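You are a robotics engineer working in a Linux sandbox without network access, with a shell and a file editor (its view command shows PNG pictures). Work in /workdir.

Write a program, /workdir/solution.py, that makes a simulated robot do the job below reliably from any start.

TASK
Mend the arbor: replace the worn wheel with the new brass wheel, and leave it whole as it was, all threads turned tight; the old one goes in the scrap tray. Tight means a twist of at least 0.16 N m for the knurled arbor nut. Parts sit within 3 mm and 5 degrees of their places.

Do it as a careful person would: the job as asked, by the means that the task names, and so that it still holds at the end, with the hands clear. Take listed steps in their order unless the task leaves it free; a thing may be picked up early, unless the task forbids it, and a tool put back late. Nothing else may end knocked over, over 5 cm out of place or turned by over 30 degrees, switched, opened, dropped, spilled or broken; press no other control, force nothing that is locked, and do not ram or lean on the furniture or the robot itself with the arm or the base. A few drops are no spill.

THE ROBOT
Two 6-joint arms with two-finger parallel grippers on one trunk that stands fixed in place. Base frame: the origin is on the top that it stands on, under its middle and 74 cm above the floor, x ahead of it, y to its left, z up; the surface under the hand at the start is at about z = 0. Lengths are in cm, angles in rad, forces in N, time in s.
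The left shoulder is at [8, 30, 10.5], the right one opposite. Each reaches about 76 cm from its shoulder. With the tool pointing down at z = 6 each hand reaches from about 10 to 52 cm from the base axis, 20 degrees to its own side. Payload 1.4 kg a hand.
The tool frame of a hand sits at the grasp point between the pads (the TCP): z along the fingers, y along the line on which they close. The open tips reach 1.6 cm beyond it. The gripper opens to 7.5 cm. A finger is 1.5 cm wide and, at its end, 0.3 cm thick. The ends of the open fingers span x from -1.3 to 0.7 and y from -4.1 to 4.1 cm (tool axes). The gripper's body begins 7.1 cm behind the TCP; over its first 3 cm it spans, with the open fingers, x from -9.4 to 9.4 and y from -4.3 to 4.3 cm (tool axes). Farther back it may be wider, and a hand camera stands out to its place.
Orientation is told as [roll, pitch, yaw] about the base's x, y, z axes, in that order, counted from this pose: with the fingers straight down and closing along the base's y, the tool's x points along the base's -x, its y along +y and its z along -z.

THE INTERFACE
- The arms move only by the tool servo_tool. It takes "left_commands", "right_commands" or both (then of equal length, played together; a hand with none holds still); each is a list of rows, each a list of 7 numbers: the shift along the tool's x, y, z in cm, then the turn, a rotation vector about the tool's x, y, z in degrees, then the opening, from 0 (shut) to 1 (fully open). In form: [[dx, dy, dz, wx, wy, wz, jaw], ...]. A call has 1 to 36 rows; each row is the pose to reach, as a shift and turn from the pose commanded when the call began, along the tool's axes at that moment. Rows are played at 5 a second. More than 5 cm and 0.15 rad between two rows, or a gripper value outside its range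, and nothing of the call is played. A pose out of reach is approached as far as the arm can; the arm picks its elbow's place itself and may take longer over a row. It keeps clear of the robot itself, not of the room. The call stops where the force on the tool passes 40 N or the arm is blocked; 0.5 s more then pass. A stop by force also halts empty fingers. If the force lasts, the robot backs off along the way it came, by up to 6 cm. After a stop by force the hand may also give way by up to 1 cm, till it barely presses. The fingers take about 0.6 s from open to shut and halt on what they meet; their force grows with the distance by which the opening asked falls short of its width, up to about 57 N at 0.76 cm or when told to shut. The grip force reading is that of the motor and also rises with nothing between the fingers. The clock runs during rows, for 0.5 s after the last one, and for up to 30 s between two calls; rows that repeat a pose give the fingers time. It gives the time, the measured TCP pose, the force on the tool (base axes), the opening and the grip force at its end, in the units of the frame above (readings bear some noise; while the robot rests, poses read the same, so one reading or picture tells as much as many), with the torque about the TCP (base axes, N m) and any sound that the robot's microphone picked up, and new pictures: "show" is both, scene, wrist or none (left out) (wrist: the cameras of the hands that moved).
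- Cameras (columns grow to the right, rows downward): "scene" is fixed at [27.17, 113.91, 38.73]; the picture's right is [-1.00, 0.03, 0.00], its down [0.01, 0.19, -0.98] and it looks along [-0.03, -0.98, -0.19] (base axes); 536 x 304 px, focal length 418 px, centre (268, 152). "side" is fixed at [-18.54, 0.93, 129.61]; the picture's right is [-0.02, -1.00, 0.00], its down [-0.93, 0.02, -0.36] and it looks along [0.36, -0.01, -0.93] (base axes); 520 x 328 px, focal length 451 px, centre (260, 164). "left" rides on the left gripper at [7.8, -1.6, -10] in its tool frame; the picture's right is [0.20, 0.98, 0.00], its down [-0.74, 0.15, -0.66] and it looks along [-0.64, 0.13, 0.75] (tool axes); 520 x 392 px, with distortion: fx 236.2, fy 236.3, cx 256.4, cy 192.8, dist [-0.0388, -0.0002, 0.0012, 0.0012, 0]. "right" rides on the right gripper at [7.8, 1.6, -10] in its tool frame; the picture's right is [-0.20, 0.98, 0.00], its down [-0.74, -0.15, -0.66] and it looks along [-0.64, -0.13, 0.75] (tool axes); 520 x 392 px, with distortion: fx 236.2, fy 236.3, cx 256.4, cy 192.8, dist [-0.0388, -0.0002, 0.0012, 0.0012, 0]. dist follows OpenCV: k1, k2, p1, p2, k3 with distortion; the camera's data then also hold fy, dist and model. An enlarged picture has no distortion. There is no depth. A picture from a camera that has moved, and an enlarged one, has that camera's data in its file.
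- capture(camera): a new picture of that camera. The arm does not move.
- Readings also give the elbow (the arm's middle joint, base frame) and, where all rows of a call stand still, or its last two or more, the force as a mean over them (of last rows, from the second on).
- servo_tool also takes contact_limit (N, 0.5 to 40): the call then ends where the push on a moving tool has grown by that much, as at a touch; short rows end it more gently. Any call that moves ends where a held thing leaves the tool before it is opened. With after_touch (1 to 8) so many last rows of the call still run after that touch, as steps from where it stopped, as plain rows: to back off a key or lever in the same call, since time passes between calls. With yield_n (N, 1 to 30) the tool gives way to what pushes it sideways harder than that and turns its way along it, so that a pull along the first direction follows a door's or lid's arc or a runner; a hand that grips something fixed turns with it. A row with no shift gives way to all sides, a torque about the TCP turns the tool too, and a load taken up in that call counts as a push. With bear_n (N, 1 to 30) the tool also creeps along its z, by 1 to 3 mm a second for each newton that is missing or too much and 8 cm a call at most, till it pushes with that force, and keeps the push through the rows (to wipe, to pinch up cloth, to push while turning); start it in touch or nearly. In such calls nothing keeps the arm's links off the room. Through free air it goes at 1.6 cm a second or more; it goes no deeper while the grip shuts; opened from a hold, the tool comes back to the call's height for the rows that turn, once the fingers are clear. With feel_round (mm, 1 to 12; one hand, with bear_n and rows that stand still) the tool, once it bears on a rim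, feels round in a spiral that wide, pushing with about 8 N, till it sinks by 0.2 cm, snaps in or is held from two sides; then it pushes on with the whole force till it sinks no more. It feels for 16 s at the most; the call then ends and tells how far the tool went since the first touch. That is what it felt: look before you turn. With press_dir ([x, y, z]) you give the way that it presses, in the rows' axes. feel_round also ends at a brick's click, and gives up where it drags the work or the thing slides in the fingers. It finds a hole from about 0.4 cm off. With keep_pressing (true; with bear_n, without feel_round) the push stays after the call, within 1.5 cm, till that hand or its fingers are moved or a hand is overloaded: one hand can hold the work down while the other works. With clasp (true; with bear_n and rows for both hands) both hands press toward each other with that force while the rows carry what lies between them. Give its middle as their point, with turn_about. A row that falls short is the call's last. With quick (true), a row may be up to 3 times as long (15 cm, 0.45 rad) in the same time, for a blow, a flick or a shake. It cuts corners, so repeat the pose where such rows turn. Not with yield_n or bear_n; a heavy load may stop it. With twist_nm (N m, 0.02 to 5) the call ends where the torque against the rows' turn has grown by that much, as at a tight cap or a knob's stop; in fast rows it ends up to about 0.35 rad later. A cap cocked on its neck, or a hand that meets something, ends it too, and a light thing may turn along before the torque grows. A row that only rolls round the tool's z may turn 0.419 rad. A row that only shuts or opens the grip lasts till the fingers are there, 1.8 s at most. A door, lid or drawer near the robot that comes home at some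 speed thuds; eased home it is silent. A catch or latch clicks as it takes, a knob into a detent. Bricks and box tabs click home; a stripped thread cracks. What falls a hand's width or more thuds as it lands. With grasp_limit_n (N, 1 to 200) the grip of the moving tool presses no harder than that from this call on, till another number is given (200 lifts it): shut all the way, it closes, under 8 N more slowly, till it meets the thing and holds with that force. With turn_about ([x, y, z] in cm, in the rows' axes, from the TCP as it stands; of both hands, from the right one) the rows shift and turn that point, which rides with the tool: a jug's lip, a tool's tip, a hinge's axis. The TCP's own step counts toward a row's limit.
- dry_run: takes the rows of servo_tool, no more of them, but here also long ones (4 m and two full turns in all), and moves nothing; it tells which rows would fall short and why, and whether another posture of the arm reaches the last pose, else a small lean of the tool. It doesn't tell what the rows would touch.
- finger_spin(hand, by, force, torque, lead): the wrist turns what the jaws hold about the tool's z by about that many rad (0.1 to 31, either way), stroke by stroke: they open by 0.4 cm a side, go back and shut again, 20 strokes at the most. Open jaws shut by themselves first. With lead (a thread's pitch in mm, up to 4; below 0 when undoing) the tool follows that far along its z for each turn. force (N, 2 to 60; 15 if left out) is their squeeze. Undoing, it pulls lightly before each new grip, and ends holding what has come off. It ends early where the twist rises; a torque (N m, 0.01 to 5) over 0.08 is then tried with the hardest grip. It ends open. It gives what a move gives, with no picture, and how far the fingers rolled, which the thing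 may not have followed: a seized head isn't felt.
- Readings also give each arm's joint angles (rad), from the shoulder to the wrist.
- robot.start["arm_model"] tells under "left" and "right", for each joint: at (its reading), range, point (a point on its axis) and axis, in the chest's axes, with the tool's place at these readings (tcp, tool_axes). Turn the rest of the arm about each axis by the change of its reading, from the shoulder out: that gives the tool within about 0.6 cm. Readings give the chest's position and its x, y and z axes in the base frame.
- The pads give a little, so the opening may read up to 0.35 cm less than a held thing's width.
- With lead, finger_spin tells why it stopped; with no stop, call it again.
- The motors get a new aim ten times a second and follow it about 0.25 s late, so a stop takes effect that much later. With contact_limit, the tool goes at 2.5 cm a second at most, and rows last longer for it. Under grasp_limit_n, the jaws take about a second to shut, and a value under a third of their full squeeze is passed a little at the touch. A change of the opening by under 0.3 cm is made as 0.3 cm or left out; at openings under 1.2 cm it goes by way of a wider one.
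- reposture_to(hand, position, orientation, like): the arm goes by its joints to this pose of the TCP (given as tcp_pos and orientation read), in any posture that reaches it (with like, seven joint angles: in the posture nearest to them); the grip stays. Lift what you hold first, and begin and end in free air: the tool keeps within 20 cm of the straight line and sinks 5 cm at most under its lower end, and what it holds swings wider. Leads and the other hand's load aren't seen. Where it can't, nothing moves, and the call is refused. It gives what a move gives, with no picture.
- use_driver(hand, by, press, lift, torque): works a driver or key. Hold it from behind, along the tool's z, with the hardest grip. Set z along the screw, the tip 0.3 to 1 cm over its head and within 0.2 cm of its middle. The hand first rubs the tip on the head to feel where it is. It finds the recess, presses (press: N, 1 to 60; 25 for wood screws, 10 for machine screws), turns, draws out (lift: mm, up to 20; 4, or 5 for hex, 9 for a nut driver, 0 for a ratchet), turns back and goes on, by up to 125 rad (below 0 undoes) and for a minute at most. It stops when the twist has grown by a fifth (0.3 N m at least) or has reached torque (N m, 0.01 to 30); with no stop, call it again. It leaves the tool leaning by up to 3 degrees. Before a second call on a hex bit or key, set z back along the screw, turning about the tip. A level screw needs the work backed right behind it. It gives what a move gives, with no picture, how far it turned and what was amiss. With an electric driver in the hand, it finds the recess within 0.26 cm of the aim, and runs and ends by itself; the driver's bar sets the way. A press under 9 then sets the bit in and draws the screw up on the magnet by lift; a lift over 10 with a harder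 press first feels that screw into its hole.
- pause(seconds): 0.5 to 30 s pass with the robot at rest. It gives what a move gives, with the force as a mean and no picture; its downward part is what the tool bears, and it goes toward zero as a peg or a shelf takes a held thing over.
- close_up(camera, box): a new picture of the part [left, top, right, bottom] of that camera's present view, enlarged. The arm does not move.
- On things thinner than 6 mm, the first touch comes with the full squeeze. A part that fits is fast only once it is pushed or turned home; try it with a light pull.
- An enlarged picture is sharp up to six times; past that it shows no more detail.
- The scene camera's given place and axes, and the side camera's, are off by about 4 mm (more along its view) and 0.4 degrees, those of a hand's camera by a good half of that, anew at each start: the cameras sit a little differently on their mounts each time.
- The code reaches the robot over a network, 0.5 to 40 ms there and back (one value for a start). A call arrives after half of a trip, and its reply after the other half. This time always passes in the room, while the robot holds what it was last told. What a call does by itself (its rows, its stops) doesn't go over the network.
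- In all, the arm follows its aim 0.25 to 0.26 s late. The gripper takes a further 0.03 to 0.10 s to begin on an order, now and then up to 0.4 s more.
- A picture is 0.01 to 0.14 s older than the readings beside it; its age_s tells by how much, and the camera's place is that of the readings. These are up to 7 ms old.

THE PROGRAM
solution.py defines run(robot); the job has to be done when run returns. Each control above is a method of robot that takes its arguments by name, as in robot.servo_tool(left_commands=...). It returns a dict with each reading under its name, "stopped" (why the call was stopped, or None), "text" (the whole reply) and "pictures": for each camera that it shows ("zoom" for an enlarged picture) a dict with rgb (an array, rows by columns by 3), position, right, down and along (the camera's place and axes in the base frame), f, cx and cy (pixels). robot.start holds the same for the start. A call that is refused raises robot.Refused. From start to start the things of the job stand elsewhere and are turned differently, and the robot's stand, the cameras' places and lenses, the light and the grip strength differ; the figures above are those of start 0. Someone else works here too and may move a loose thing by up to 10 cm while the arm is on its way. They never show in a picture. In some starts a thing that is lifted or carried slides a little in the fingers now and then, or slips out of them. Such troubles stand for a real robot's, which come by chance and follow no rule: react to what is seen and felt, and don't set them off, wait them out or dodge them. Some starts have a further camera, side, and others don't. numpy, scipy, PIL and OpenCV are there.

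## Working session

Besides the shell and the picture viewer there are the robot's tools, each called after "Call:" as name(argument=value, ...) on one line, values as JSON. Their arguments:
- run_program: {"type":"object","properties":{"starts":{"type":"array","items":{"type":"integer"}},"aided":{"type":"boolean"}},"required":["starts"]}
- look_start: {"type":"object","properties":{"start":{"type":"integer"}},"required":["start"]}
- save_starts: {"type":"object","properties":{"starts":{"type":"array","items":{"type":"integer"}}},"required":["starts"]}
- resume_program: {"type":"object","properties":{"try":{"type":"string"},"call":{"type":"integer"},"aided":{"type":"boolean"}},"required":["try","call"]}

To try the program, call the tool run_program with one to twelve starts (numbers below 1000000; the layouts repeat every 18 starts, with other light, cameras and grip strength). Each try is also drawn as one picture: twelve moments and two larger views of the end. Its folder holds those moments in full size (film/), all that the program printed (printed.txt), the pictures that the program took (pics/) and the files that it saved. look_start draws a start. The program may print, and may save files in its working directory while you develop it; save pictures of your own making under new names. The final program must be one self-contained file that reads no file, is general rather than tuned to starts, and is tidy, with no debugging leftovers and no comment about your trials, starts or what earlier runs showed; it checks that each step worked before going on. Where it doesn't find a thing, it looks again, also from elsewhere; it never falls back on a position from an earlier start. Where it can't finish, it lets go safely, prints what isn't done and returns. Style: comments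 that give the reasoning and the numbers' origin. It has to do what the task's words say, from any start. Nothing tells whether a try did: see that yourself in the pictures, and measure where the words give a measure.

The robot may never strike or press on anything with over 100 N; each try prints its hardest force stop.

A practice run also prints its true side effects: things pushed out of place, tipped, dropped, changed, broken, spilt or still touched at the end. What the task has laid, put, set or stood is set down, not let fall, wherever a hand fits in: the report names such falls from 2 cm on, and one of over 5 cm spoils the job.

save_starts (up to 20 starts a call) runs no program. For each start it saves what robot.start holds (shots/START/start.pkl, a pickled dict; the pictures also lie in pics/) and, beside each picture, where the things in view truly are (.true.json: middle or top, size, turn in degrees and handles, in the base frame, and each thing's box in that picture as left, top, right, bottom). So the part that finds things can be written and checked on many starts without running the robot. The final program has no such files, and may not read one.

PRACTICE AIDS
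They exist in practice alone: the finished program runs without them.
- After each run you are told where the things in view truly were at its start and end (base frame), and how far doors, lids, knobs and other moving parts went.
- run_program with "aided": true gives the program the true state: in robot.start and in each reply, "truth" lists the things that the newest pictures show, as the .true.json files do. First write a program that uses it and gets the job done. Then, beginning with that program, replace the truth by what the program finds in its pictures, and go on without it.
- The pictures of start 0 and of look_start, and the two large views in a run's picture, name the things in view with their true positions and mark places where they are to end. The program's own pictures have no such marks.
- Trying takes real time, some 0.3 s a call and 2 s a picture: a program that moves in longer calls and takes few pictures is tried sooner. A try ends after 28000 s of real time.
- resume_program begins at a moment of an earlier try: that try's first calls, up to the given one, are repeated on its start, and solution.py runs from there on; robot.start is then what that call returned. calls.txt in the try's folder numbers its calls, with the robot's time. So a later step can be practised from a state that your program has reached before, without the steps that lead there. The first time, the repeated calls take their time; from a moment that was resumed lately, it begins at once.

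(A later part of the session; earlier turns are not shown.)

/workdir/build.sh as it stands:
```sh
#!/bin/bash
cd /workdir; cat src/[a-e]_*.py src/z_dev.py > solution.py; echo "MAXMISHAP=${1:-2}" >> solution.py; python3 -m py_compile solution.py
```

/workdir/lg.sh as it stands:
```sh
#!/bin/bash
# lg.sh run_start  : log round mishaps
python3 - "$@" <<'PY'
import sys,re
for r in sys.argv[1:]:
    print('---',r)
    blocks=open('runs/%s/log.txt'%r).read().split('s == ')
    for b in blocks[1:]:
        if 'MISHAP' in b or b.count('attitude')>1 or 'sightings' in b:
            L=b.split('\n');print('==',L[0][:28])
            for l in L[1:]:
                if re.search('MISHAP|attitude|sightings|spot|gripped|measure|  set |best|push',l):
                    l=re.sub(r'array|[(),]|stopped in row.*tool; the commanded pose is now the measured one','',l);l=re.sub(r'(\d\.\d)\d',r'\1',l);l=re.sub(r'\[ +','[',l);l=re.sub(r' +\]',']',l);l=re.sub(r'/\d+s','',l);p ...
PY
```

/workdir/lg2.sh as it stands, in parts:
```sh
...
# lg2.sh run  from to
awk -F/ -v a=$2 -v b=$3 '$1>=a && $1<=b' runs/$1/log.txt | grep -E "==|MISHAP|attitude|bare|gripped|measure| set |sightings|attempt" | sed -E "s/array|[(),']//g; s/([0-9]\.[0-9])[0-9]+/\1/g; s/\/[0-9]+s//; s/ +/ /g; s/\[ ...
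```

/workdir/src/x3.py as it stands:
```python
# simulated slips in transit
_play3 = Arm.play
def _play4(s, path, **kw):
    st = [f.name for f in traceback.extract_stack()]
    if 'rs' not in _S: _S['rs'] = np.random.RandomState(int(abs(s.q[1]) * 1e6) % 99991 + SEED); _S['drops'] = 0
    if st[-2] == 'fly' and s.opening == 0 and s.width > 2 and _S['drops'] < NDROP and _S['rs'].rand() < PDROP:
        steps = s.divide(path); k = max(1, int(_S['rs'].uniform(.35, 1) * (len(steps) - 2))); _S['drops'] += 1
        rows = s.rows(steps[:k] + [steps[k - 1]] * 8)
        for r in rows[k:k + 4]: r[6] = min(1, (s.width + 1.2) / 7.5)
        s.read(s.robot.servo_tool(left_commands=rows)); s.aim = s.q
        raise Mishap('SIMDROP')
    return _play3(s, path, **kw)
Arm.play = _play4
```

```bash
cd /workdir; ./lg.sh 029_start57 | head -50; for s in 57 62 53 54; do echo == $s; grep -E "down |tighten |shaft nut" runs/029_start$s/log.txt | sed -E 's/ +/ /g; s/\/[0-9]+s//; s/array//g' | cut -c1-130 | tail -9; done
```

```text
--- 029_start57
== take off nut {'brass wheel':
172 attitude [23. 8.5 0.] -60 12 4.2 'rank' 0 30
173 MISHAP nut [32.2 5.0 17.4] T[25.4 23.5 0.0] y-33 t180
210 sightings nut [[26.5 23. 0.]] new [[27. 23. 0.]]
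211 attitude [26.5 23. 0.] 0 12 0.0 'rank' 0 92
216 measure nut [26.5 23. 0.] T[25.4 23.5 0.0] y-33 t180
220 attitude [26.9 22.8 -0.4] -30 42 152.3 'rank' 3 93
226 measure nut [26.9 22.8 -0.4] T[25.4 23.5 0.0] y-33 t180
228 measure nut [26.9 22.8 -0.4] T[25.4 23.5 0.0] y-33 t180
233 gripped [0.1 -0.2 0.1] [-1.4 2.7 9.] 3.0 -138.0
235 attitude [27.5 14.5 0.] 60 -35.0 20.2 'rank' 0 30
242 set nut [-0.2 0.0 0.0] [0.9 2.2 4.6] T[26.1 15.3 0.8] y73 t104
== put on brass wheel 
349 attitude [12. 1.2 0.] -90 26 12.5 'rank' 0 56
355 measure brass wheel [12. 1.2 0.] T[10.9 1.5 0.] y103 t0
357 measure brass wheel [11.7 0.9 -0.] T[10.9 1.5 0.] y103 t0
362 gripped [0.0 0.0 0.0] [-0.4 4.5 2.3] 5.5 26.0
364 attitude [41. 17.5 0.] 0 26.0 13.2 'rank' 0 30
371 set brass wheel [-0.5 0.1 -0.0] [-0.1 0.4 9.6] T[38.6 18.6 0.] y-108 t0
375 attitude [41. 17.5 0.] 0 12 0.0 'rank' 0 79
381 measure brass wheel [41. 17.5 0.] T[38.6 18.6 0.] y-108 t0
383 measure brass wheel [39.9 17.8 0.] T[38.6 18.6 0.] y-108 t0
388 gripped [-0.1 0.0 -0.1] [-4. 0.9 0.1] 5.5 12.0
397 push [0. 0. 0.] 1.3 [4.3 -3.6 2.3] T[0. 0. 13.] y-131 t1
== put on stripping disc 
441 attitude [23. -0.5 0.] 0 12 0.1 'rank' 0 62
446 measure stripping disc [23. -0.5 0.] T[21.5 0.6 0.0] y-106 t0
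448 measure stripping disc [22.6 -0.2 -0.] T[16.8 6.8 0.0] y-105 t0
478 sightings stripping disc [[16.5 8. 0.]] new [[29.7 15.7 0.] [16.7 8. 0.] [-0.5 16.5 0.]]
479 attitude [16.5 8. 0.] 0 12 0.0 'rank' 0 91
484 measure stripping disc [16.5 8. 0.] T[15.5 8.4 0.0] y-106 t0
486 measure stripping disc [16.7 7.8 -0.] T[15.5 8.4 0.0] y-106 t0
490 gripped [0.0 -0.1 0.0] [0.3 -2.3 0.1] 5.3 12.0
499 push [0. 0. 0.] 1.1 [3.7 -5.1 2.5] T[0. 0. 13.3] y-86 t1
== screw on and tighten nut 
547 attitude [27.5 14.5 0.] 60 12 1.2 'rank' 0 78
552 measure nut [27.5 14.5 0.] T[28.2 16.5 0.0] y-168 t0
552 best 1.2 [29.6 15.9 0.6] [0. 0. 1.] 0.9 [29.5 15.8 1.5] [-0. -0. -1.]
553 attitude [29.5 15.9 0.] 30 12 0.3 'rank' 0 82
559 measure nut [29.5 15.9 0.] T[28.2 16.5 0.0] y-168 t0
559 best 1.2 [29.7 15.8 0.5] [0. 0. 1.] 0.9 [29.7 15.9 1.2] [-0. -0. -1.]
561 measure nut [29.5 15.8 -0.] T[28.2 16.5 0.0] y-168 t0
561 best 1.4 [29.7 15.9 0.7] [0. 0. 1.] 1.0 [29.6 15.8 1.4] [-0. -0. -1.]
565 gripped [0.0 -0.0 0.0] [1.5 0. -1.] 3.0 12.0
574 push [0. 0. 0.] 0.6 [4.6 -4.4 5.5] T[0. 0. 13.8] y151 t0
681 stopped in row 7 left hand: the torque grew by the amount asked; the commanded pose is now the measured one
== 57
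666 down 17 0.04 [-4.4 4. -0.6] 3.12 [-53.99 11.96] T[31.5 5. 13.05] y-2 t0
671 down 18 0.09 [-4.3 3.5 0. ] 3.06 [-54.29 11.89] T[31.5 5. 13.05] y-112 t0
676 down 19 0.31 [-4.7 4. -0.1] 3.04 [-53. 12.8] T[31.5 5. 12.95] y157 t0
681 down 20 -0.14 [0.1 0. 0.8] 3.06 [25.82 12.51] T[31.5 5. 12.95] y150 t0
688 tighten 19.0 0.1 [-0.1 0.3 0.7] T[31.5 5. 12.95] y150 t0
689 tighten 18.2 0.16 [ 1.3 -1.9 1.3] T[31.5 5. 12.95] y150 t0
690 tighten 17.4 0.3 [ 3. -1.3 1.9] T[31.5 5. 12.95] y150 t0
691 tighten 16.6 0.47 [ 1.5 -2.5 1.4] T[31.5 5. 12.95] y150 t0
698 shaft nut [1. 1. 0.69 0.43 0.34] [(12.9, ([0.89, 0.72])), (12.9, ([0.89, 0.67]))] T[31.5 5. 12.95] y150 t0
== 62
532 tighten 11.0 0.17 [ 0.5 -0.5 0.6] T[31.5 5. 12.95] y9 t0
533 tighten 10.2 0.18 [-0.1 -0.2 0.1] T[31.5 5. 12.95] y9 t0
534 tighten 9.4 0.21 [-0.1 -1.6 0.7] T[31.5 5. 12.95] y9 t0
535 tighten 8.6 0.32 [ 0.6 -1.6 -0.6] T[31.5 5. 12.95] y9 t0
536 tighten 7.8 0.33 [ 0.8 -2.3 0.5] T[31.5 5. 12.95] y9 t0
537 tighten 7.0 0.4 [ 0.9 -3.1 -0.3] T[31.5 5. 12.95] y9 t0
538 tighten 6.2 0.44 [ 0.2 -1.8 0.1] T[31.5 5. 12.95] y9 t0
539 tighten 5.4 0.47 [ 1.5 -2.7 1.1] T[31.5 5. 12.95] y9 t0
546 shaft nut [1. 1. 0.76 0.45 0.33] [(12.98, ([0.93, 1. ])), (12.98, ([0.93, 1. ]))] T[31.5 5. 12.95] y9 t0
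== 53
471 tighten 17.4 0.14 [ 0.9 -2.1 0.8] T[31.5 10. 12.95] y51 t0
472 tighten 16.6 0.14 [ 0.2 -0.9 1. ] T[31.5 10. 12.95] y51 t0
473 tighten 15.8 0.22 [ 0.1 -0.1 0.1] T[31.5 10. 12.95] y51 t0
474 tighten 15.0 0.26 [-0.5 -1.3 -0.4] T[31.5 10. 12.95] y51 t0
475 tighten 14.2 0.33 [ 0.4 -0.3 -0.2] T[31.5 10. 12.95] y51 t0
476 tighten 13.4 0.37 [-0.8 -1.1 -0.1] T[31.5 10. 12.95] y51 t0
477 tighten 12.6 0.44 [-0.8 -0.1 -0.1] T[31.5 10. 12.95] y51 t0
478 tighten 11.8 0.48 [ 0.2 -0.5 -0.1] T[31.5 10. 12.95] y51 t0
485 shaft nut [1. 1. 0.74 0.44 0.34] [(12.96, ([0.98, 1. ])), (12.96, ([0.98, 1. ]))] T[31.5 10. 12.95] y51 t0
== 54
451 down 10 0.08 [-3.7 4.2 -1. ] 3.12 [-83.88 12.12] T[26.5 5. 13.15] y-21 t0
456 down 11 0.08 [-4.3 5.5 0.4] 3.12 [-83.89 12.03] T[26.5 5. 13.05] y171 t0
461 down 12 -0.07 [ 0.8 -0.3 1. ] 3.07 [-58.45 12.31] T[26.5 5. 12.95] y29 t0
467 tighten 19.0 0.05 [-0.6 -0.1 -0.2] T[26.5 5. 12.95] y29 t0
468 tighten 18.2 0.14 [ 0.2 -0.4 0.1] T[26.5 5. 12.95] y29 t0
469 tighten 17.4 0.27 [-0.8 -1.7 -0.5] T[26.5 5. 12.95] y29 t0
470 tighten 16.6 0.42 [-0.6 -2.1 -0.1] T[26.5 5. 12.95] y29 t0
471 tighten 15.8 0.52 [-0.1 -1.8 0.2] T[26.5 5. 12.95] y29 t0
478 shaft nut [1. 1. 0.73 0.43 0.34] [(12.94, ([0.88, 1. ])), (12.94, ([0.88, 1. ]))] T[26.5 5. 12.95] y29 t0
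```

View /workdir/runs/029_start57/film.png

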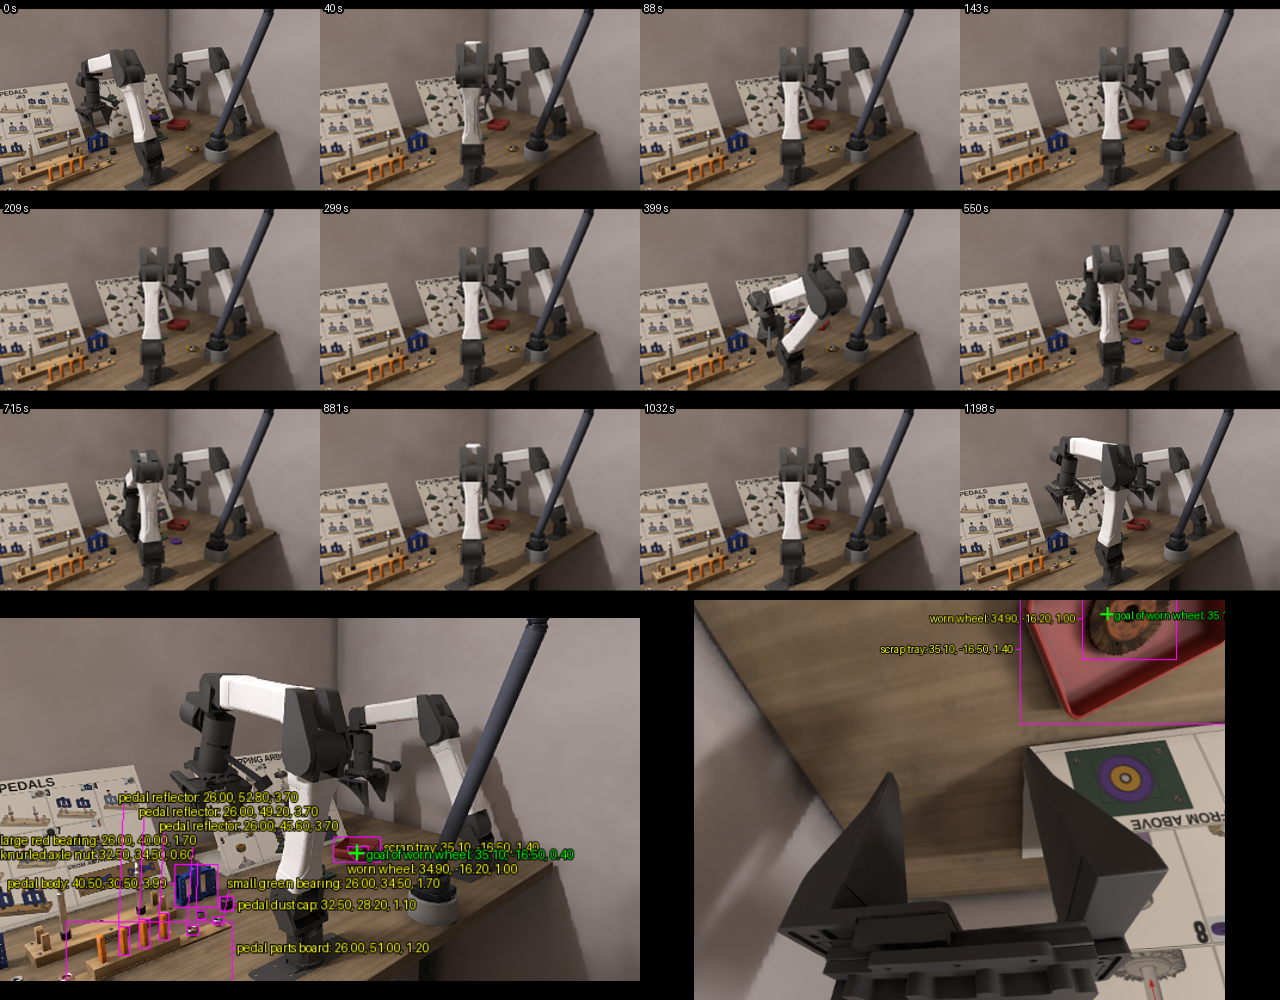

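```bash
cd /workdir && grep "shaft flange" runs/029_start57/log.txt | tail -1 | cut -c1-200; cat runs/029_*/log.txt | grep SOUND | cut -d' ' -f2- | cut -c1-80 | sort | uniq -c | head; for s in 52 55 60 61 62 63; do ./lg.sh 029_start$s | grep -v -E "attitude|push" | cut -c1-110; done
```

```text
546/880s   shaft flange [0.98 1.   0.7  0.56 0.47 0.42] [(12.0, array([0.96, 0.56])), (12.01, array([0.96, 0.5 ]))] T[31.5   5.   12.05] y72 t0
      1 SOUND heard: thud
--- 029_start52
== put on flange 
342 measure flange [18.5 14.5 0.] T[18.1 14.6 0.0] y-152 t0
342 best 1.1 [18.3 15.0 0.6] [0. 0. 1.] 1.0 [18.1 14.4 -0.3] [0. 0. 1.]
344 measure flange [18.2 14.9 0.] T[18.1 14.6 0.0] y-152 t0
349 gripped [0.0 -0.0 -0.0] [0.4 1.1 0.8] 3.0 12.0
351 MISHAP flange [18.4 15.1 12.6] T[18.8 14.2 0.0] y-156 t0
389 sightings flange [[19. 14.5 0.]] new [[19.2 14.5 0.]]
395 measure flange [19. 14.5 0.] T[18.8 14.2 0.0] y-156 t0
395 best 1.3 [19.1 14.5 0.2] [0. 0. 1.] 1.1 [18.9 14.6 0.5] [0. 0. 1.]
397 measure flange [19.0 14.5 0.] T[18.8 14.2 0.0] y-156 t0
397 best 1.2 [19.0 14.4 0.4] [0. 0. 1.] 1.2 [18.9 14.5 0.5] [0. 0. 1.]
402 gripped [-0.1 0.0 -0.0] [-2.6 3.3 0.8] 3.0 12.0
--- 029_start55
== take off flange 
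155 MISHAP flange [27.3 4.9 15.7] T[26.5 5. 12.0] y-94 t0
181 set flange [-0.3 0.3 0.0] [0.2 0.7 7.2] T[32.4 14.7 0.0] y-73 t1
--- 029_start60
--- 029_start61
--- 029_start62
== put on stripping disc 
321 measure stripping disc [21.5 11.5 0.] T[21.6 12.2 0.0] y-156 t0
323 measure stripping disc [21.2 12.2 -0.] T[18.5 19.5 0.0] y-158 t0
353 sightings stripping disc [[18. 19.7 0.]] new [[19.5 18.7 0.]]
360 measure stripping disc [18. 19.7 0.] T[18.4 19.7 0.0] y-158 t0
362 measure stripping disc [17.9 19.5 -0.] T[18.4 19.7 0.0] y-158 t0
367 gripped [-0.1 0.2 -0.0] [-1.8 2.2 0.6] 5.3 12.0
--- 029_start63
== put on flange 
381 measure flange [27.5 -6.5 0.] T[27.1 -5.5 0.0] y-96 t0
381 best 1.3 [26.9 -5.7 0.2] [0. 0. 1.] 1.1 [26.9 -5.8 0.0] [0. 0. 1.]
383 measure flange [26.8 -5.7 0.] T[27.9 -10.8 0.0] y-97 t0
385 measure flange [27.5 -11.5 0.] T[27.9 -10.8 0.0] y-97 t0
385 best 1.1 [27.7 -11.5 0.4] [0. 0. 1.] 1.1 [27.7 -11.5 0.4] [0. 0. 1.]
392 measure flange [27.7 -11.4 0.] T[27.9 -10.8 0.0] y-97 t0
392 best 1.3 [27.6 -11.1 0.4] [0. 0. 1.] 1.2 [27.7 -11.1 0.1] [0. 0. 1.]
394 measure flange [27.6 -11.1 0.] T[27.9 -10.8 0.0] y-97 t0
394 best 1.2 [27.9 -11.0 0.5] [0. 0. 1.] 1.1 [27.8 -11.0 0.6] [0. 0. 1.]
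399 gripped [-0.0 -0.1 0.1] [-4.4 7.1 -0.2] 3.0 12.0
```

```bash
cd /workdir && ./build.sh 40 && cat src/x3.py >> solution.py && echo "
SEED=5;NDROP=4;PDROP=0.35" >> solution.py && python3 -m py_compile solution.py
```

```text
(no output)
```

Call:
run_program(starts=[65,66,67,68,69,70,71,56], aided=true)

```text
start 65: the program ran to its end; ended at 1651 s after 986 calls; force stops 0; side effects: ab nut was dropped, not set down; ab worn wheel was dropped, not set down; picture: runs/030_start65/film.png
truly, at the start (base frame, cm): steel wire wheel middle [31.5, 10.0, 6.5], turned -90.0 degrees; brass wheel middle [40.0, 1.1, 0.6], turned -4.0 degrees; stripping disc middle [31.5, 10.0, 11.4], turned -90.0 degrees; arbor flange middle [31.5, 10.0, 12.5], turned -90.0 degrees; knurled arbor nut middle [31.5, 10.0, 13.8], turned -90.0 degrees; worn wheel middle [31.5, 10.0, 8.9], turned -90.0 degrees; scrap top [21.1, -7.2, 0.4], turned -66.0 degrees; pedal body middle [40.5, 35.5, 3.9], turned -90.0 degrees; pedal dust cap middle [32.5, 33.2, 1.1], turned -90.0 degrees; knurled axle nut middle [32.5, 39.5, 0.6], turned -90.0 degrees; pedal reflector middle [26.0, 54.2, 3.7], turned -90.0 degrees; scrap tray middle [21.1, -7.2, 1.4], turned -66.0 degrees; arbor leaflet middle [59.0, -4.7, 13.3], turned -99.0 degrees; pedal parts board middle [26.0, 56.0, 1.2], turned -90.0 degrees; pedal leaflet middle [62.4, 56.0, 13.3], turned -90.0 degrees; pedal reflector middle [26.0, 61.4, 3.7], turned -90.0 degrees
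truly, at the end (base frame, cm): steel wire wheel middle [31.5, 10.0, 6.5], turned -90.0 degrees; stripping disc middle [31.5, 10.0, 11.4], turned -103.0 degrees; worn wheel middle [20.9, -6.9, 1.0], turned 61.0 degrees; scrap top [21.1, -7.3, 0.4], turned -66.0 degrees; pedal dust cap middle [32.5, 33.2, 1.1], turned -90.0 degrees; pedal body middle [40.5, 35.5, 3.9], turned -90.0 degrees; knurled axle nut middle [32.5, 39.5, 0.6], turned -90.0 degrees; pedal reflector middle [26.0, 54.2, 3.7], turned -90.0 degrees; scrap tray middle [21.1, -7.3, 1.4], turned -66.0 degrees; arbor leaflet middle [59.1, -4.7, 13.3], turned -99.0 degrees; pedal parts board middle [26.0, 56.0, 1.2], turned -90.0 degrees; pedal reflector middle [26.0, 61.4, 3.7], turned -90.0 degrees; pedal leaflet middle [62.4, 56.0, 13.3], turned -90.0 degrees
Mishap: SIMDROP
Mishap: SIMDROP
Mishap: the hand met something above the worn wheel
Mishap: SIMDROP
Mishap: SIMDROP
Mishap: the fingers closed to 3.0 cm, not on the brass wheel
Mishap: the fingers closed to 3.0 cm, not on the brass wheel
Mishap: the fingers closed to 3.0 cm, not on the brass wheel
The arbor is mended and the worn wheel is in the scrap tray.

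start 66: the program ran to its end; ended at 933 s after 602 calls; force stops 0; side effects: ab nut was dropped, not set down; ab worn wheel was dropped, not set down; picture: runs/030_start66/film.png
truly, at the start (base frame, cm): steel wire wheel middle [26.5, 5.0, 6.5], turned -90.0 degrees; brass wheel middle [20.8, 17.1, 0.6], turned -137.0 degrees; stripping disc middle [26.5, 5.0, 11.4], turned -90.0 degrees; arbor flange middle [26.5, 5.0, 12.5], turned -90.0 degrees; knurled arbor nut middle [26.5, 5.0, 13.8], turned -90.0 degrees; worn wheel middle [26.5, 5.0, 8.9], turned -90.0 degrees; scrap top [26.3, -9.9, 0.4], turned -71.0 degrees; pedal body middle [35.5, 30.5, 3.9], turned -90.0 degrees; pedal dust cap middle [27.5, 28.2, 1.1], turned -90.0 degrees; pedal reflector middle [21.0, 45.6, 3.7], turned -90.0 degrees; scrap tray middle [26.3, -9.9, 1.4], turned -71.0 degrees; pedal leaflet middle [57.4, 51.0, 13.3], turned -90.0 degrees; pedal reflector middle [21.0, 49.2, 3.7], turned -90.0 degrees; arbor leaflet middle [46.1, 0.6, 13.3], turned -89.0 degrees; pedal parts board middle [21.0, 51.0, 1.2], turned -90.0 degrees; pedal reflector middle [21.0, 52.8, 3.7], turned -90.0 degrees
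truly, at the end (base frame, cm): steel wire wheel middle [26.5, 5.0, 6.5], turned -90.0 degrees; arbor spacer middle [26.5, 5.0, 7.7], turned -90.0 degrees; brass wheel middle [20.9, 22.1, 0.6], turned -142.0 degrees; arbor spacer middle [15.4, -9.2, 0.6], turned -118.0 degrees; stripping disc middle [12.1, 13.4, 0.7], turned 133.0 degrees; arbor flange middle [15.7, -1.8, 0.5], turned -143.0 degrees; knurled arbor nut middle [29.1, 19.6, 0.9], turned -88.0 degrees; worn wheel middle [26.1, -9.8, 1.0], turned 161.0 degrees; scrap top [26.4, -10.1, 0.4], turned -71.0 degrees; pedal dust cap middle [27.5, 28.2, 1.1], turned -90.0 degrees; knurled axle nut middle [27.5, 34.5, 0.6], turned -90.0 degrees; pedal body middle [35.5, 30.5, 3.9], turned -90.0 degrees; pedal reflector middle [21.0, 45.6, 3.7], turned -90.0 degrees; scrap tray middle [26.4, -10.1, 1.4], turned -71.0 degrees; pedal reflector middle [21.0, 49.2, 3.7], turned -90.0 degrees; pedal parts board middle [21.0, 51.0, 1.2], turned -90.0 degrees
Mishap: SIMDROP
Mishap: SIMDROP
Mishap: SIMDROP
Mishap: SIMDROP
Mishap: a pose was out of reach
Mishap: it found no way there; nothing moved
Mishap: it found no way there; nothing moved
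Mishap: it found no way there; nothing moved
Mishap: a pose was out of reach
Mishap: a pose was out of reach
Mishap: it found no way there; nothing moved
Mishap: it found no way there; nothing moved
Mishap: it found no way there; nothing moved
Stopped, as there were too many mishaps. Not done: put on the brass wheel, put on the spacer, put on the stripping disc, put on the flange, screw on and tighten the nut, check on the worn wheel
Mishap: it found no way there; nothing moved
Mishap: it found no way there; nothing moved
Mishap: it found no way there; nothing moved
Mishap: it found no way there; nothing moved
Mishap: it found no way there; nothing moved
Mishap: it found no way there; nothing moved
Mishap: it found no way there; nothing moved
Mishap: it found no way there; nothing moved
Mishap: it found no way there; nothing moved
Mishap: it found no way there; nothing moved
The hand could not be taken clear.

start 67: the program ran to its end; ended at 644 s after 374 calls; force stops 0; side effects: ab worn wheel was dropped, not set down; picture: runs/030_start67/film.png
truly, at the start (base frame, cm): steel wire wheel middle [26.5, 5.0, 6.5], turned -90.0 degrees; brass wheel middle [17.4, 13.6, 0.6], turned 24.0 degrees; stripping disc middle [26.5, 5.0, 11.4], turned -90.0 degrees; arbor flange middle [26.5, 5.0, 12.5], turned -90.0 degrees; knurled arbor nut middle [26.5, 5.0, 13.8], turned -90.0 degrees; worn wheel middle [26.5, 5.0, 8.9], turned -90.0 degrees; scrap top [23.5, -8.2, 0.4], turned -99.0 degrees; pedal body middle [35.5, 30.5, 3.9], turned -90.0 degrees; pedal dust cap middle [27.5, 28.2, 1.1], turned -90.0 degrees; knurled axle nut middle [27.5, 34.5, 0.6], turned -90.0 degrees; small green bearing middle [21.0, 34.5, 1.7], turned -90.0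 degrees; large red bearing middle [21.0, 40.0, 1.7], turned -90.0 degrees; pedal reflector middle [21.0, 45.6, 3.7], turned -90.0 degrees; pedal leaflet middle [57.4, 51.0, 13.3], turned -90.0 degrees; pedal reflector middle [21.0, 49.2, 3.7], turned -90.0 degrees; scrap tray middle [23.5, -8.2, 1.4], turned -99.0 degrees
truly, at the end (base frame, cm): steel wire wheel middle [26.5, 5.0, 6.5], turned -88.0 degrees; arbor spacer middle [26.5, 5.0, 7.7], turned -89.0 degrees; brass wheel middle [17.4, 13.6, 0.6], turned 24.0 degrees; arbor spacer middle [12.8, -8.7, 0.6], turned -120.0 degrees; stripping disc middle [25.6, 16.6, 0.7], turned -14.0 degrees; arbor flange middle [36.3, 9.7, 0.5], turned -74.0 degrees; knurled arbor nut middle [33.2, 15.5, 0.9], turned 78.0 degrees; worn wheel middle [27.0, 1.0, 3.6], turned 38.0 degrees; scrap top [23.5, -8.2, 0.4], turned -99.0 degrees; pedal body middle [35.5, 30.5, 3.9], turned -90.0 degrees; pedal dust cap middle [27.5, 28.2, 1.1], turned -90.0 degrees; knurled axle nut middle [27.5, 34.5, 0.6], turned -90.0 degrees; small green bearing middle [21.0, 34.5, 1.7], turned -90.0 degrees; large red bearing middle [21.0, 40.0, 1.7], turned -90.0 degrees; pedal reflector middle [21.0, 45.6, 3.7], turned -90.0 degrees; pedal reflector middle [21.0, 49.2, 3.7], turned -90.0 degrees
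Mishap: SIMDROP
Mishap: SIMDROP
Stopped, as the worn wheel was not found where the hand can take it. Not done: scrap the worn wheel, put on the brass wheel, put on the spacer, put on the stripping disc, put on the flange, screw on and tighten the nut, check on the worn wheel

start 68: the program ran to its end; ended at 1542 s after 980 calls; force stops 0; side effects: ab nut was dropped, not set down; ab worn wheel was dropped, not set down; picture: runs/030_start68/film.png
truly, at the start (base frame, cm): steel wire wheel middle [26.5, 5.0, 6.5], turned -90.0 degrees; brass wheel middle [31.8, 17.3, 0.6], turned -120.0 degrees; stripping disc middle [26.5, 5.0, 11.4], turned -90.0 degrees; arbor flange middle [26.5, 5.0, 12.5], turned -90.0 degrees; knurled arbor nut middle [26.5, 5.0, 13.8], turned -90.0 degrees; worn wheel middle [26.5, 5.0, 8.9], turned -90.0 degrees; scrap top [30.2, -9.6, 0.4], turned -107.0 degrees; pedal body middle [35.5, 30.5, 3.9], turned -90.0 degrees; pedal dust cap middle [27.5, 28.2, 1.1], turned -90.0 degrees; knurled axle nut middle [27.5, 34.5, 0.6], turned -90.0 degrees; large red bearing middle [21.0, 40.0, 1.7], turned -90.0 degrees; scrap tray middle [30.2, -9.6, 1.4], turned -107.0 degrees; arbor leaflet middle [51.3, -6.8, 13.3], turned -89.0 degrees; pedal reflector middle [21.0, 45.6, 3.7], turned -90.0 degrees; pedal leaflet middle [57.4, 51.0, 13.3], turned -90.0 degrees; pedal reflector middle [21.0, 49.2, 3.7], turned -90.0 degrees
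truly, at the end (base frame, cm): steel wire wheel middle [26.5, 5.0, 6.5], turned -90.0 degrees; brass wheel middle [26.5, 5.0, 8.9], turned -164.0 degrees; stripping disc middle [26.5, 5.0, 11.4], turned -159.0 degrees; arbor flange middle [26.5, 5.0, 12.5], turned -100.0 degrees; knurled arbor nut middle [26.5, 5.0, 13.8], turned -4.0 degrees; worn wheel middle [29.9, -9.3, 1.0], turned -54.0 degrees; scrap top [30.4, -10.1, 0.4], turned -106.0 degrees; pedal body middle [35.5, 30.5, 3.9], turned -90.0 degrees; pedal dust cap middle [27.5, 28.2, 1.1], turned -90.0 degrees; knurled axle nut middle [27.5, 34.5, 0.6], turned -90.0 degrees; large red bearing middle [21.0, 40.0, 1.7], turned -90.0 degrees; scrap tray middle [30.4, -10.1, 1.4], turned -106.0 degrees; arbor leaflet middle [51.3, -6.8, 13.3], turned -89.0 degrees; pedal reflector middle [21.0, 45.6, 3.7], turned -90.0 degrees; pedal reflector middle [21.0, 49.2, 3.7], turned -90.0 degrees; pedal reflector middle [21.0, 52.8, 3.7], turned -90.0 degrees
Mishap: SIMDROP
Mishap: SIMDROP
Mishap: a pose was out of reach
Mishap: stopped in row 9 (left hand): the held thing left the tool; the commanded pose is now the measured one
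Mishap: SIMDROP
Mishap: SIMDROP
Mishap: the hand met something above the worn wheel
The arbor is mended and the worn wheel is in the scrap tray.

start 69: the program ran to its end; ended at 1241 s after 745 calls; force stops 0; side effects: none; picture: runs/030_start69/film.png
truly, at the start (base frame, cm): arbor flange middle [31.5, 10.0, 5.5], turned -90.0 degrees; steel wire wheel middle [31.5, 10.0, 6.5], turned -90.0 degrees; arbor spacer middle [31.5, 10.0, 7.7], turned -90.0 degrees; brass wheel middle [22.8, 22.5, 0.6], turned -6.0 degrees; arbor spacer middle [31.5, 10.0, 10.1], turned -90.0 degrees; stripping disc middle [31.5, 10.0, 11.4], turned -90.0 degrees; arbor flange middle [31.5, 10.0, 12.5], turned -90.0 degrees; knurled arbor nut middle [31.5, 10.0, 13.8], turned -90.0 degrees; worn wheel middle [31.5, 10.0, 8.9], turned -90.0 degrees; scrap top [32.0, -5.2, 0.4], turned -106.0 degrees; pedal body middle [40.5, 35.5, 3.9], turned -90.0 degrees; pedal dust cap middle [32.5, 33.2, 1.1], turned -90.0 degrees; knurled axle nut middle [32.5, 39.5, 0.6], turned -90.0 degrees; small green bearing middle [26.0, 39.5, 1.7], turned -90.0 degrees; large red bearing middle [26.0, 45.0, 1.7], turned -90.0 degrees; pedal reflector middle [26.0, 50.6, 3.7], turned -90.0 degrees
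truly, at the end (base frame, cm): arbor flange middle [31.5, 10.0, 5.5], turned -90.0 degrees; steel wire wheel middle [31.5, 10.0, 6.5], turned -90.0 degrees; arbor spacer middle [31.5, 10.0, 7.7], turned -90.0 degrees; brass wheel middle [31.5, 10.0, 8.9], turned -5.0 degrees; arbor spacer middle [31.5, 10.0, 10.1], turned -90.0 degrees; stripping disc middle [31.5, 10.0, 11.4], turned -40.0 degrees; arbor flange middle [31.5, 10.0, 12.5], turned 0.0 degrees; knurled arbor nut middle [31.5, 10.0, 13.8], turned -5.0 degrees; worn wheel middle [31.6, -5.0, 1.0], turned -76.0 degrees; scrap top [32.0, -5.2, 0.4], turned -106.0 degrees; pedal dust cap middle [32.5, 33.2, 1.1], turned -90.0 degrees; pedal body middle [40.5, 35.5, 3.9], turned -90.0 degrees; small green bearing middle [26.0, 39.5, 1.7], turned -90.0 degrees; knurled axle nut middle [32.5, 39.5, 0.6], turned -90.0 degrees; large red bearing middle [26.0, 45.0, 1.7], turned -90.0 degrees; pedal reflector middle [26.0, 50.6, 3.7], turned -90.0 degrees
Mishap: SIMDROP
Mishap: SIMDROP
Mishap: SIMDROP
Mishap: SIMDROP
The arbor is mended and the worn wheel is in the scrap tray.

start 70: the program ran to its end; ended at 1384 s after 814 calls; force stops 0; side effects: ab worn wheel was dropped, not set down; ab nut was dropped, not set down; picture: runs/030_start70/film.png
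truly, at the start (base frame, cm): steel wire wheel middle [26.5, 5.0, 6.5], turned -90.0 degrees; arbor spacer middle [26.5, 5.0, 7.7], turned -90.0 degrees; brass wheel middle [35.5, 8.4, 0.6], turned -8.0 degrees; stripping disc middle [26.5, 5.0, 11.4], turned -90.0 degrees; arbor flange middle [26.5, 5.0, 12.5], turned -90.0 degrees; knurled arbor nut middle [26.5, 5.0, 13.8], turned -90.0 degrees; worn wheel middle [26.5, 5.0, 8.9], turned -90.0 degrees; scrap top [20.5, -9.7, 0.4], turned -116.0 degrees; pedal body middle [35.5, 30.5, 3.9], turned -90.0 degrees; pedal dust cap middle [27.5, 28.2, 1.1], turned -90.0 degrees; pedal reflector middle [21.0, 45.6, 3.7], turned -90.0 degrees; pedal leaflet middle [57.4, 51.0, 13.3], turned -90.0 degrees; pedal reflector middle [21.0, 49.2, 3.7], turned -90.0 degrees; arbor leaflet middle [51.5, 3.0, 13.3], turned -89.0 degrees; scrap tray middle [20.5, -9.7, 1.4], turned -116.0 degrees; pedal parts board middle [21.0, 51.0, 1.2], turned -90.0 degrees
truly, at the end (base frame, cm): steel wire wheel middle [26.5, 5.0, 6.5], turned -90.0 degrees; arbor spacer middle [26.5, 5.0, 7.7], turned -90.0 degrees; brass wheel middle [26.5, 5.0, 8.9], turned -27.0 degrees; stripping disc middle [26.5, 5.0, 11.4], turned 116.0 degrees; arbor flange middle [26.5, 5.0, 12.5], turned -63.0 degrees; knurled arbor nut middle [26.5, 5.0, 13.8], turned -109.0 degrees; worn wheel middle [20.3, -9.5, 1.0], turned 165.0 degrees; scrap top [20.5, -9.8, 0.4], turned -117.0 degrees; pedal body middle [35.5, 30.5, 3.9], turned -90.0 degrees; pedal dust cap middle [27.5, 28.2, 1.1], turned -90.0 degrees; scrap tray middle [20.5, -9.8, 1.4], turned -117.0 degrees; pedal parts board middle [21.0, 51.0, 1.2], turned -90.0 degrees; pedal reflector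 middle [21.0, 56.4, 3.7], turned -90.0 degrees; arbor leaflet middle [51.8, 2.9, 13.3], turned -89.0 degrees; pedal leaflet middle [57.4, 51.0, 13.3], turned -90.0 degrees
Mishap: SIMDROP
Mishap: SIMDROP
Mishap: SIMDROP
Mishap: SIMDROP
Mishap: a pose was out of reach
The arbor is mended and the worn wheel is in the scrap tray.

start 71: the program ran to its end; ended at 1261 s after 735 calls; force stops 0; side effects: none; picture: runs/030_start71/film.png
truly, at the start (base frame, cm): arbor flange middle [31.5, 10.0, 5.5], turned -90.0 degrees; steel wire wheel middle [31.5, 10.0, 6.5], turned -90.0 degrees; arbor spacer middle [31.5, 10.0, 7.7], turned -90.0 degrees; brass wheel middle [37.1, 1.1, 0.6], turned -127.0 degrees; stripping disc middle [31.5, 10.0, 11.4], turned -90.0 degrees; arbor flange middle [31.5, 10.0, 12.5], turned -90.0 degrees; knurled arbor nut middle [31.5, 10.0, 13.8], turned -90.0 degrees; worn wheel middle [31.5, 10.0, 8.9], turned -90.0 degrees; scrap top [22.3, -9.8, 0.4], turned -90.0 degrees; pedal body middle [40.5, 35.5, 3.9], turned -90.0 degrees; pedal dust cap middle [32.5, 33.2, 1.1], turned -90.0 degrees; knurled axle nut middle [32.5, 39.5, 0.6], turned -90.0 degrees; small green bearing middle [26.0, 39.5, 1.7], turned -90.0 degrees; large red bearing middle [26.0, 45.0, 1.7], turned -90.0 degrees; pedal reflector middle [26.0, 50.6, 3.7], turned -90.0 degrees; scrap tray middle [22.3, -9.8, 1.4], turned -90.0 degrees
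truly, at the end (base frame, cm): arbor flange middle [31.5, 10.0, 5.5], turned -90.0 degrees; steel wire wheel middle [31.5, 10.0, 6.5], turned -90.0 degrees; arbor spacer middle [31.5, 10.0, 7.7], turned -90.0 degrees; brass wheel middle [31.5, 10.0, 8.9], turned -157.0 degrees; stripping disc middle [31.5, 10.0, 11.4], turned -151.0 degrees; arbor flange middle [31.5, 10.0, 12.5], turned -58.0 degrees; knurled arbor nut middle [31.5, 10.0, 13.8], turned -10.0 degrees; worn wheel middle [22.1, -9.4, 1.0], turned -106.0 degrees; scrap top [22.3, -9.8, 0.4], turned -90.0 degrees; pedal dust cap middle [32.5, 33.2, 1.1], turned -90.0 degrees; pedal body middle [40.5, 35.5, 3.9], turned -90.0 degrees; small green bearing middle [26.0, 39.5, 1.7], turned -90.0 degrees; knurled axle nut middle [32.5, 39.5, 0.6], turned -90.0 degrees; large red bearing middle [26.0, 45.0, 1.7], turned -90.0 degrees; pedal reflector middle [26.0, 50.6, 3.7], turned -90.0 degrees; scrap tray middle [22.3, -9.8, 1.4], turned -90.0 degrees
Mishap: SIMDROP
Mishap: SIMDROP
Mishap: SIMDROP
Mishap: SIMDROP
The arbor is mended and the worn wheel is in the scrap tray.

start 56: the program ran to its end; ended at 1357 s after 801 calls; force stops 0; side effects: none; picture: runs/030_start56/film.png
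truly, at the start (base frame, cm): steel wire wheel middle [26.5, 5.0, 6.5], turned -90.0 degrees; brass wheel middle [16.7, 19.1, 0.6], turned 120.0 degrees; stripping disc middle [26.5, 5.0, 11.4], turned -90.0 degrees; arbor flange middle [26.5, 5.0, 12.5], turned -90.0 degrees; knurled arbor nut middle [26.5, 5.0, 13.8], turned -90.0 degrees; worn wheel middle [26.5, 5.0, 8.9], turned -90.0 degrees; scrap top [20.6, -7.1, 0.4], turned -115.0 degrees; pedal body middle [35.5, 30.5, 3.9], turned -90.0 degrees; pedal dust cap middle [27.5, 28.2, 1.1], turned -90.0 degrees; knurled axle nut middle [27.5, 34.5, 0.6], turned -90.0 degrees; small green bearing middle [21.0, 34.5, 1.7], turned -90.0 degrees; large red bearing middle [21.0, 40.0, 1.7], turned -90.0 degrees; pedal reflector middle [21.0, 45.6, 3.7], turned -90.0 degrees; pedal leaflet middle [57.4, 51.0, 13.3], turned -90.0 degrees; pedal reflector middle [21.0, 49.2, 3.7], turned -90.0 degrees; arbor leaflet middle [54.6, -3.1, 13.3], turned -101.0 degrees
truly, at the end (base frame, cm): steel wire wheel middle [26.5, 5.0, 6.5], turned -91.0 degrees; brass wheel middle [26.5, 5.0, 8.9], turned -13.0 degrees; stripping disc middle [26.5, 5.0, 11.4], turned -132.0 degrees; arbor flange middle [26.5, 5.0, 12.5], turned -61.0 degrees; knurled arbor nut middle [26.5, 5.0, 13.8], turned 131.0 degrees; worn wheel middle [20.5, -6.4, 1.0], turned -79.0 degrees; scrap top [20.6, -7.1, 0.4], turned -115.0 degrees; pedal body middle [35.5, 30.5, 3.9], turned -90.0 degrees; pedal dust cap middle [27.5, 28.2, 1.1], turned -90.0 degrees; knurled axle nut middle [27.5, 34.5, 0.6], turned -90.0 degrees; small green bearing middle [21.0, 34.5, 1.7], turned -90.0 degrees; large red bearing middle [21.0, 40.0, 1.7], turned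 -90.0 degrees; pedal reflector middle [21.0, 45.6, 3.7], turned -90.0 degrees; pedal reflector middle [21.0, 49.2, 3.7], turned -90.0 degrees; pedal reflector middle [21.0, 52.8, 3.7], turned -90.0 degrees; pedal parts board middle [21.0, 51.0, 1.2], turned -90.0 degrees
Mishap: SIMDROP
Mishap: SIMDROP
Mishap: SIMDROP
Mishap: SIMDROP
The arbor is mended and the worn wheel is in the scrap tray.
```

```bash
cd /workdir && ./lg.sh 030_start66 | sed -n '/put on brass/,$p' | cut -c1-120 | head -24; ./lg.sh 030_start67 | sed -n '/scrap worn/,$p' | cut -c1-150; ./lg.sh 030_start65 | sed -n '/put on brass/,/== put on sp/p' | grep -v best| cut -c1-120 | head -30;  grep "shaft " runs/030_start65/log.txt | tail -5 | sed -E 's/\[.*T/T/'
```

```text
== put on brass wheel 
416 attitude [20.5 17.2 0.] 45 12 0.5 'rank' 0 85
422 measure brass wheel [20.5 17.2 0.] T[20.8 17.1 0.] y-137 t0
424 measure brass wheel [20.5 17.6 0.] T[20.8 17.1 0.] y-137 t0
429 gripped [-0.1 0.0 -0.1] [0.5 -0.9 1.6] 5.4 12.0
432 MISHAP brass wheel SIMDROP [23.0 12.8 18.] T[24.2 12.4 0.4] y-160 t10
469 sightings brass wheel [[24. 12.5 0.] [39. -1.2 0.] [39. -4.5 0.]] new [[24.2 12.7 0.] [29. 20. 0.] [13. 12.5 0.]]
470 attitude [24. 12.5 0.] -30 42 27.8 'rank' 0 10
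475 measure brass wheel [24. 12.5 0.] T[24.2 12.4 0.4] y-160 t10
476 attitude [22.2 14.0 1.9] 30 42 113.5 'rank' 0 8
482 measure brass wheel [22.2 14.0 1.9] T[24.2 12.4 0.4] y-160 t10
483 attitude [24.1 12.7 0.4] -30 42 21.3 'rank' 0 13
489 measure brass wheel [24.1 12.7 0.4] T[24.2 12.4 0.4] y-160 t10
491 measure brass wheel [24.0 12.2 -0.] T[24.2 12.4 0.4] y-160 t10
496 gripped [0.0 -0.0 0.1] [-3.3 5.2 11.7] 5.4 42.0
498 attitude [21.5 22. 0.] -30 35.0 17.6 'rank' 0 28
505 set brass wheel [-0.9 0.2 -0.3] [-4.3 0.9 12.7] T[21. 22.2 0.5] y-142 t4
508 MISHAP brass wheel a pose was out of reach [20.0 21.8 3.9] T[20.9 22.1 0.] y-142 t0
513 MISHAP brass wheel it found no way there; nothing moved [20.0 21.8 4.0] T[20.9 22.1 0.] y-142 t0
518 MISHAP brass wheel it found no way there; nothing moved [20.1 21.7 4.1] T[20.9 22.1 0.] y-142 t0
523 MISHAP brass wheel it found no way there; nothing moved [20.1 21.7 4.2] T[20.9 22.1 0.] y-142 t0
529 MISHAP brass wheel a pose was out of reach [20.0 21.6 4.1] T[20.9 22.1 0.] y-142 t0
535 MISHAP brass wheel a pose was out of reach [19.9 21.7 4.1] T[20.9 22.1 0.] y-142 t0
540 MISHAP brass wheel it found no way there; nothing moved [19.9 21.7 4.1] T[20.9 22.1 0.] y-142 t0
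== scrap worn wheel 
290 attitude [23.1 -7.7 0.4] 15 12 18.8 'rank' 0 6
292 MISHAP worn wheel SIMDROP [25.2 -1.7 17.8] T[27. 1. 3.] y38 t107
329 sightings worn wheel [] new [[27.2 -0.7 0.] [9.2 0.2 0.] [46. -11.2 0.]]
329 attitude None 0
330 attitude [9.2 0.2 0.] -60 42 41.1 'rank' 0 21
335 measure worn wheel [9.2 0.2 0.] T[27. 1. 3.] y38 t107
337 attitude [46. -11.2 0.] 30 34 85.4 'rank' 0 7
343 measure worn wheel [46. -11.2 0.] T[27. 1. 3.] y38 t107
373 sightings worn wheel [] new -10
== put on brass wheel 
480 attitude [40. 0.7 0.] 30 12 2.6 'rank' 0 68
486 measure brass wheel [40. 0.7 0.] T[40. 1.1 0.] y-4 t0
488 measure brass wheel [40.0 0.6 0.] T[40. 1.1 0.] y-4 t0
491 gripped [-0.0 -0.1 0.0] [2.2 -1.1 4.3] 5.4 12.0
494 MISHAP brass wheel SIMDROP [35.9 5.2 17.5] T[50.5 3.7 1.8] y-130 t49
531 sightings brass wheel [] new [[20.7 12.5 0.] [49. 3.7 0.] [53.2 -1. 0.]]
532 attitude [20.7 12.5 0.] -75 12 1.4 'rank' 0 71
537 measure brass wheel [20.7 12.5 0.] T[50.5 3.7 1.8] y-130 t49
539 measure brass wheel [20.4 12.5 -0.] T[50.5 3.7 1.8] y-130 t49
543 MISHAP brass wheel the fingers closed to 3.0 cm not on the brass wheel [20.2 12.3 0.7] T[50.5 3.7 1.8] y-130 t49
581 sightings brass wheel [] new [[20.7 12.5 0.] [49. 3.7 0.] [53.2 -1.2 0.]]
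582 attitude [20.7 12.5 0.] -45 12 2.4 'rank' 0 71
587 measure brass wheel [20.7 12.5 0.] T[50.5 3.7 1.8] y-130 t49
588 attitude [20.5 12.9 1.0] -90 26 13.2 'rank' 0 56
594 measure brass wheel [20.5 12.9 1.0] T[50.5 3.7 1.8] y-130 t49
596 measure brass wheel [20.5 12.9 1.0] T[50.5 3.7 1.8] y-130 t49
597 attitude [19.9 12.0 -0.] -45 12 0.5 'rank' 0 76
603 measure brass wheel [19.9 12.0 -0.] T[50.5 3.7 1.8] y-130 t49
605 measure brass wheel [19.9 12.0 -0.] T[50.5 3.7 1.8] y-130 t49
608 MISHAP brass wheel the fingers closed to 3.0 cm not on the brass wheel [20.7 12.2 0.7] T[50.5 3.7 1.8] y-130 t49
646 sightings brass wheel [] new [[21. 12.5 0.] [49.2 4. 0.] [53.2 -1. 0.]]
647 attitude [21. 12.5 0.] 105 18 13.5 'rank' 0 68
652 measure brass wheel [21. 12.5 0.] T[50.5 3.7 1.8] y-130 t49
654 measure brass wheel [20.9 12.9 0.3] T[50.5 3.7 1.8] y-130 t49
659 MISHAP brass wheel the fingers closed to 3.0 cm not on the brass wheel [21.1 13.6 0.8] T[50.5 3.7 1.8] y-130 t49
697 sightings brass wheel [] new [[20.7 12.5 0.] [49. 3.7 0.] [53.2 -1. 0.]]
698 attitude [20.7 12.5 0.] -90 26 19.1 'rank' 0 71
703 measure brass wheel [20.7 12.5 0.] T[50.5 3.7 1.8] y-130 t49
705 measure brass wheel [20.0 12.4 -0.] T[50.5 3.7 1.8] y-130 t49
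780/1257s   shaft brass wheel T[31.5 10.   8.3] y-176 t0
810/1298s   shaft spacer T[31.5 10.   9.5] y-91 t0
841/1340s   shaft stripping disc T[31.5  10.   10.75] y-103 t0
873/1383s   shaft flange T[31.5  10.   12.05] y-73 t0
983/1645s   shaft nut T[31.5  10.   12.95] y121 t0
```

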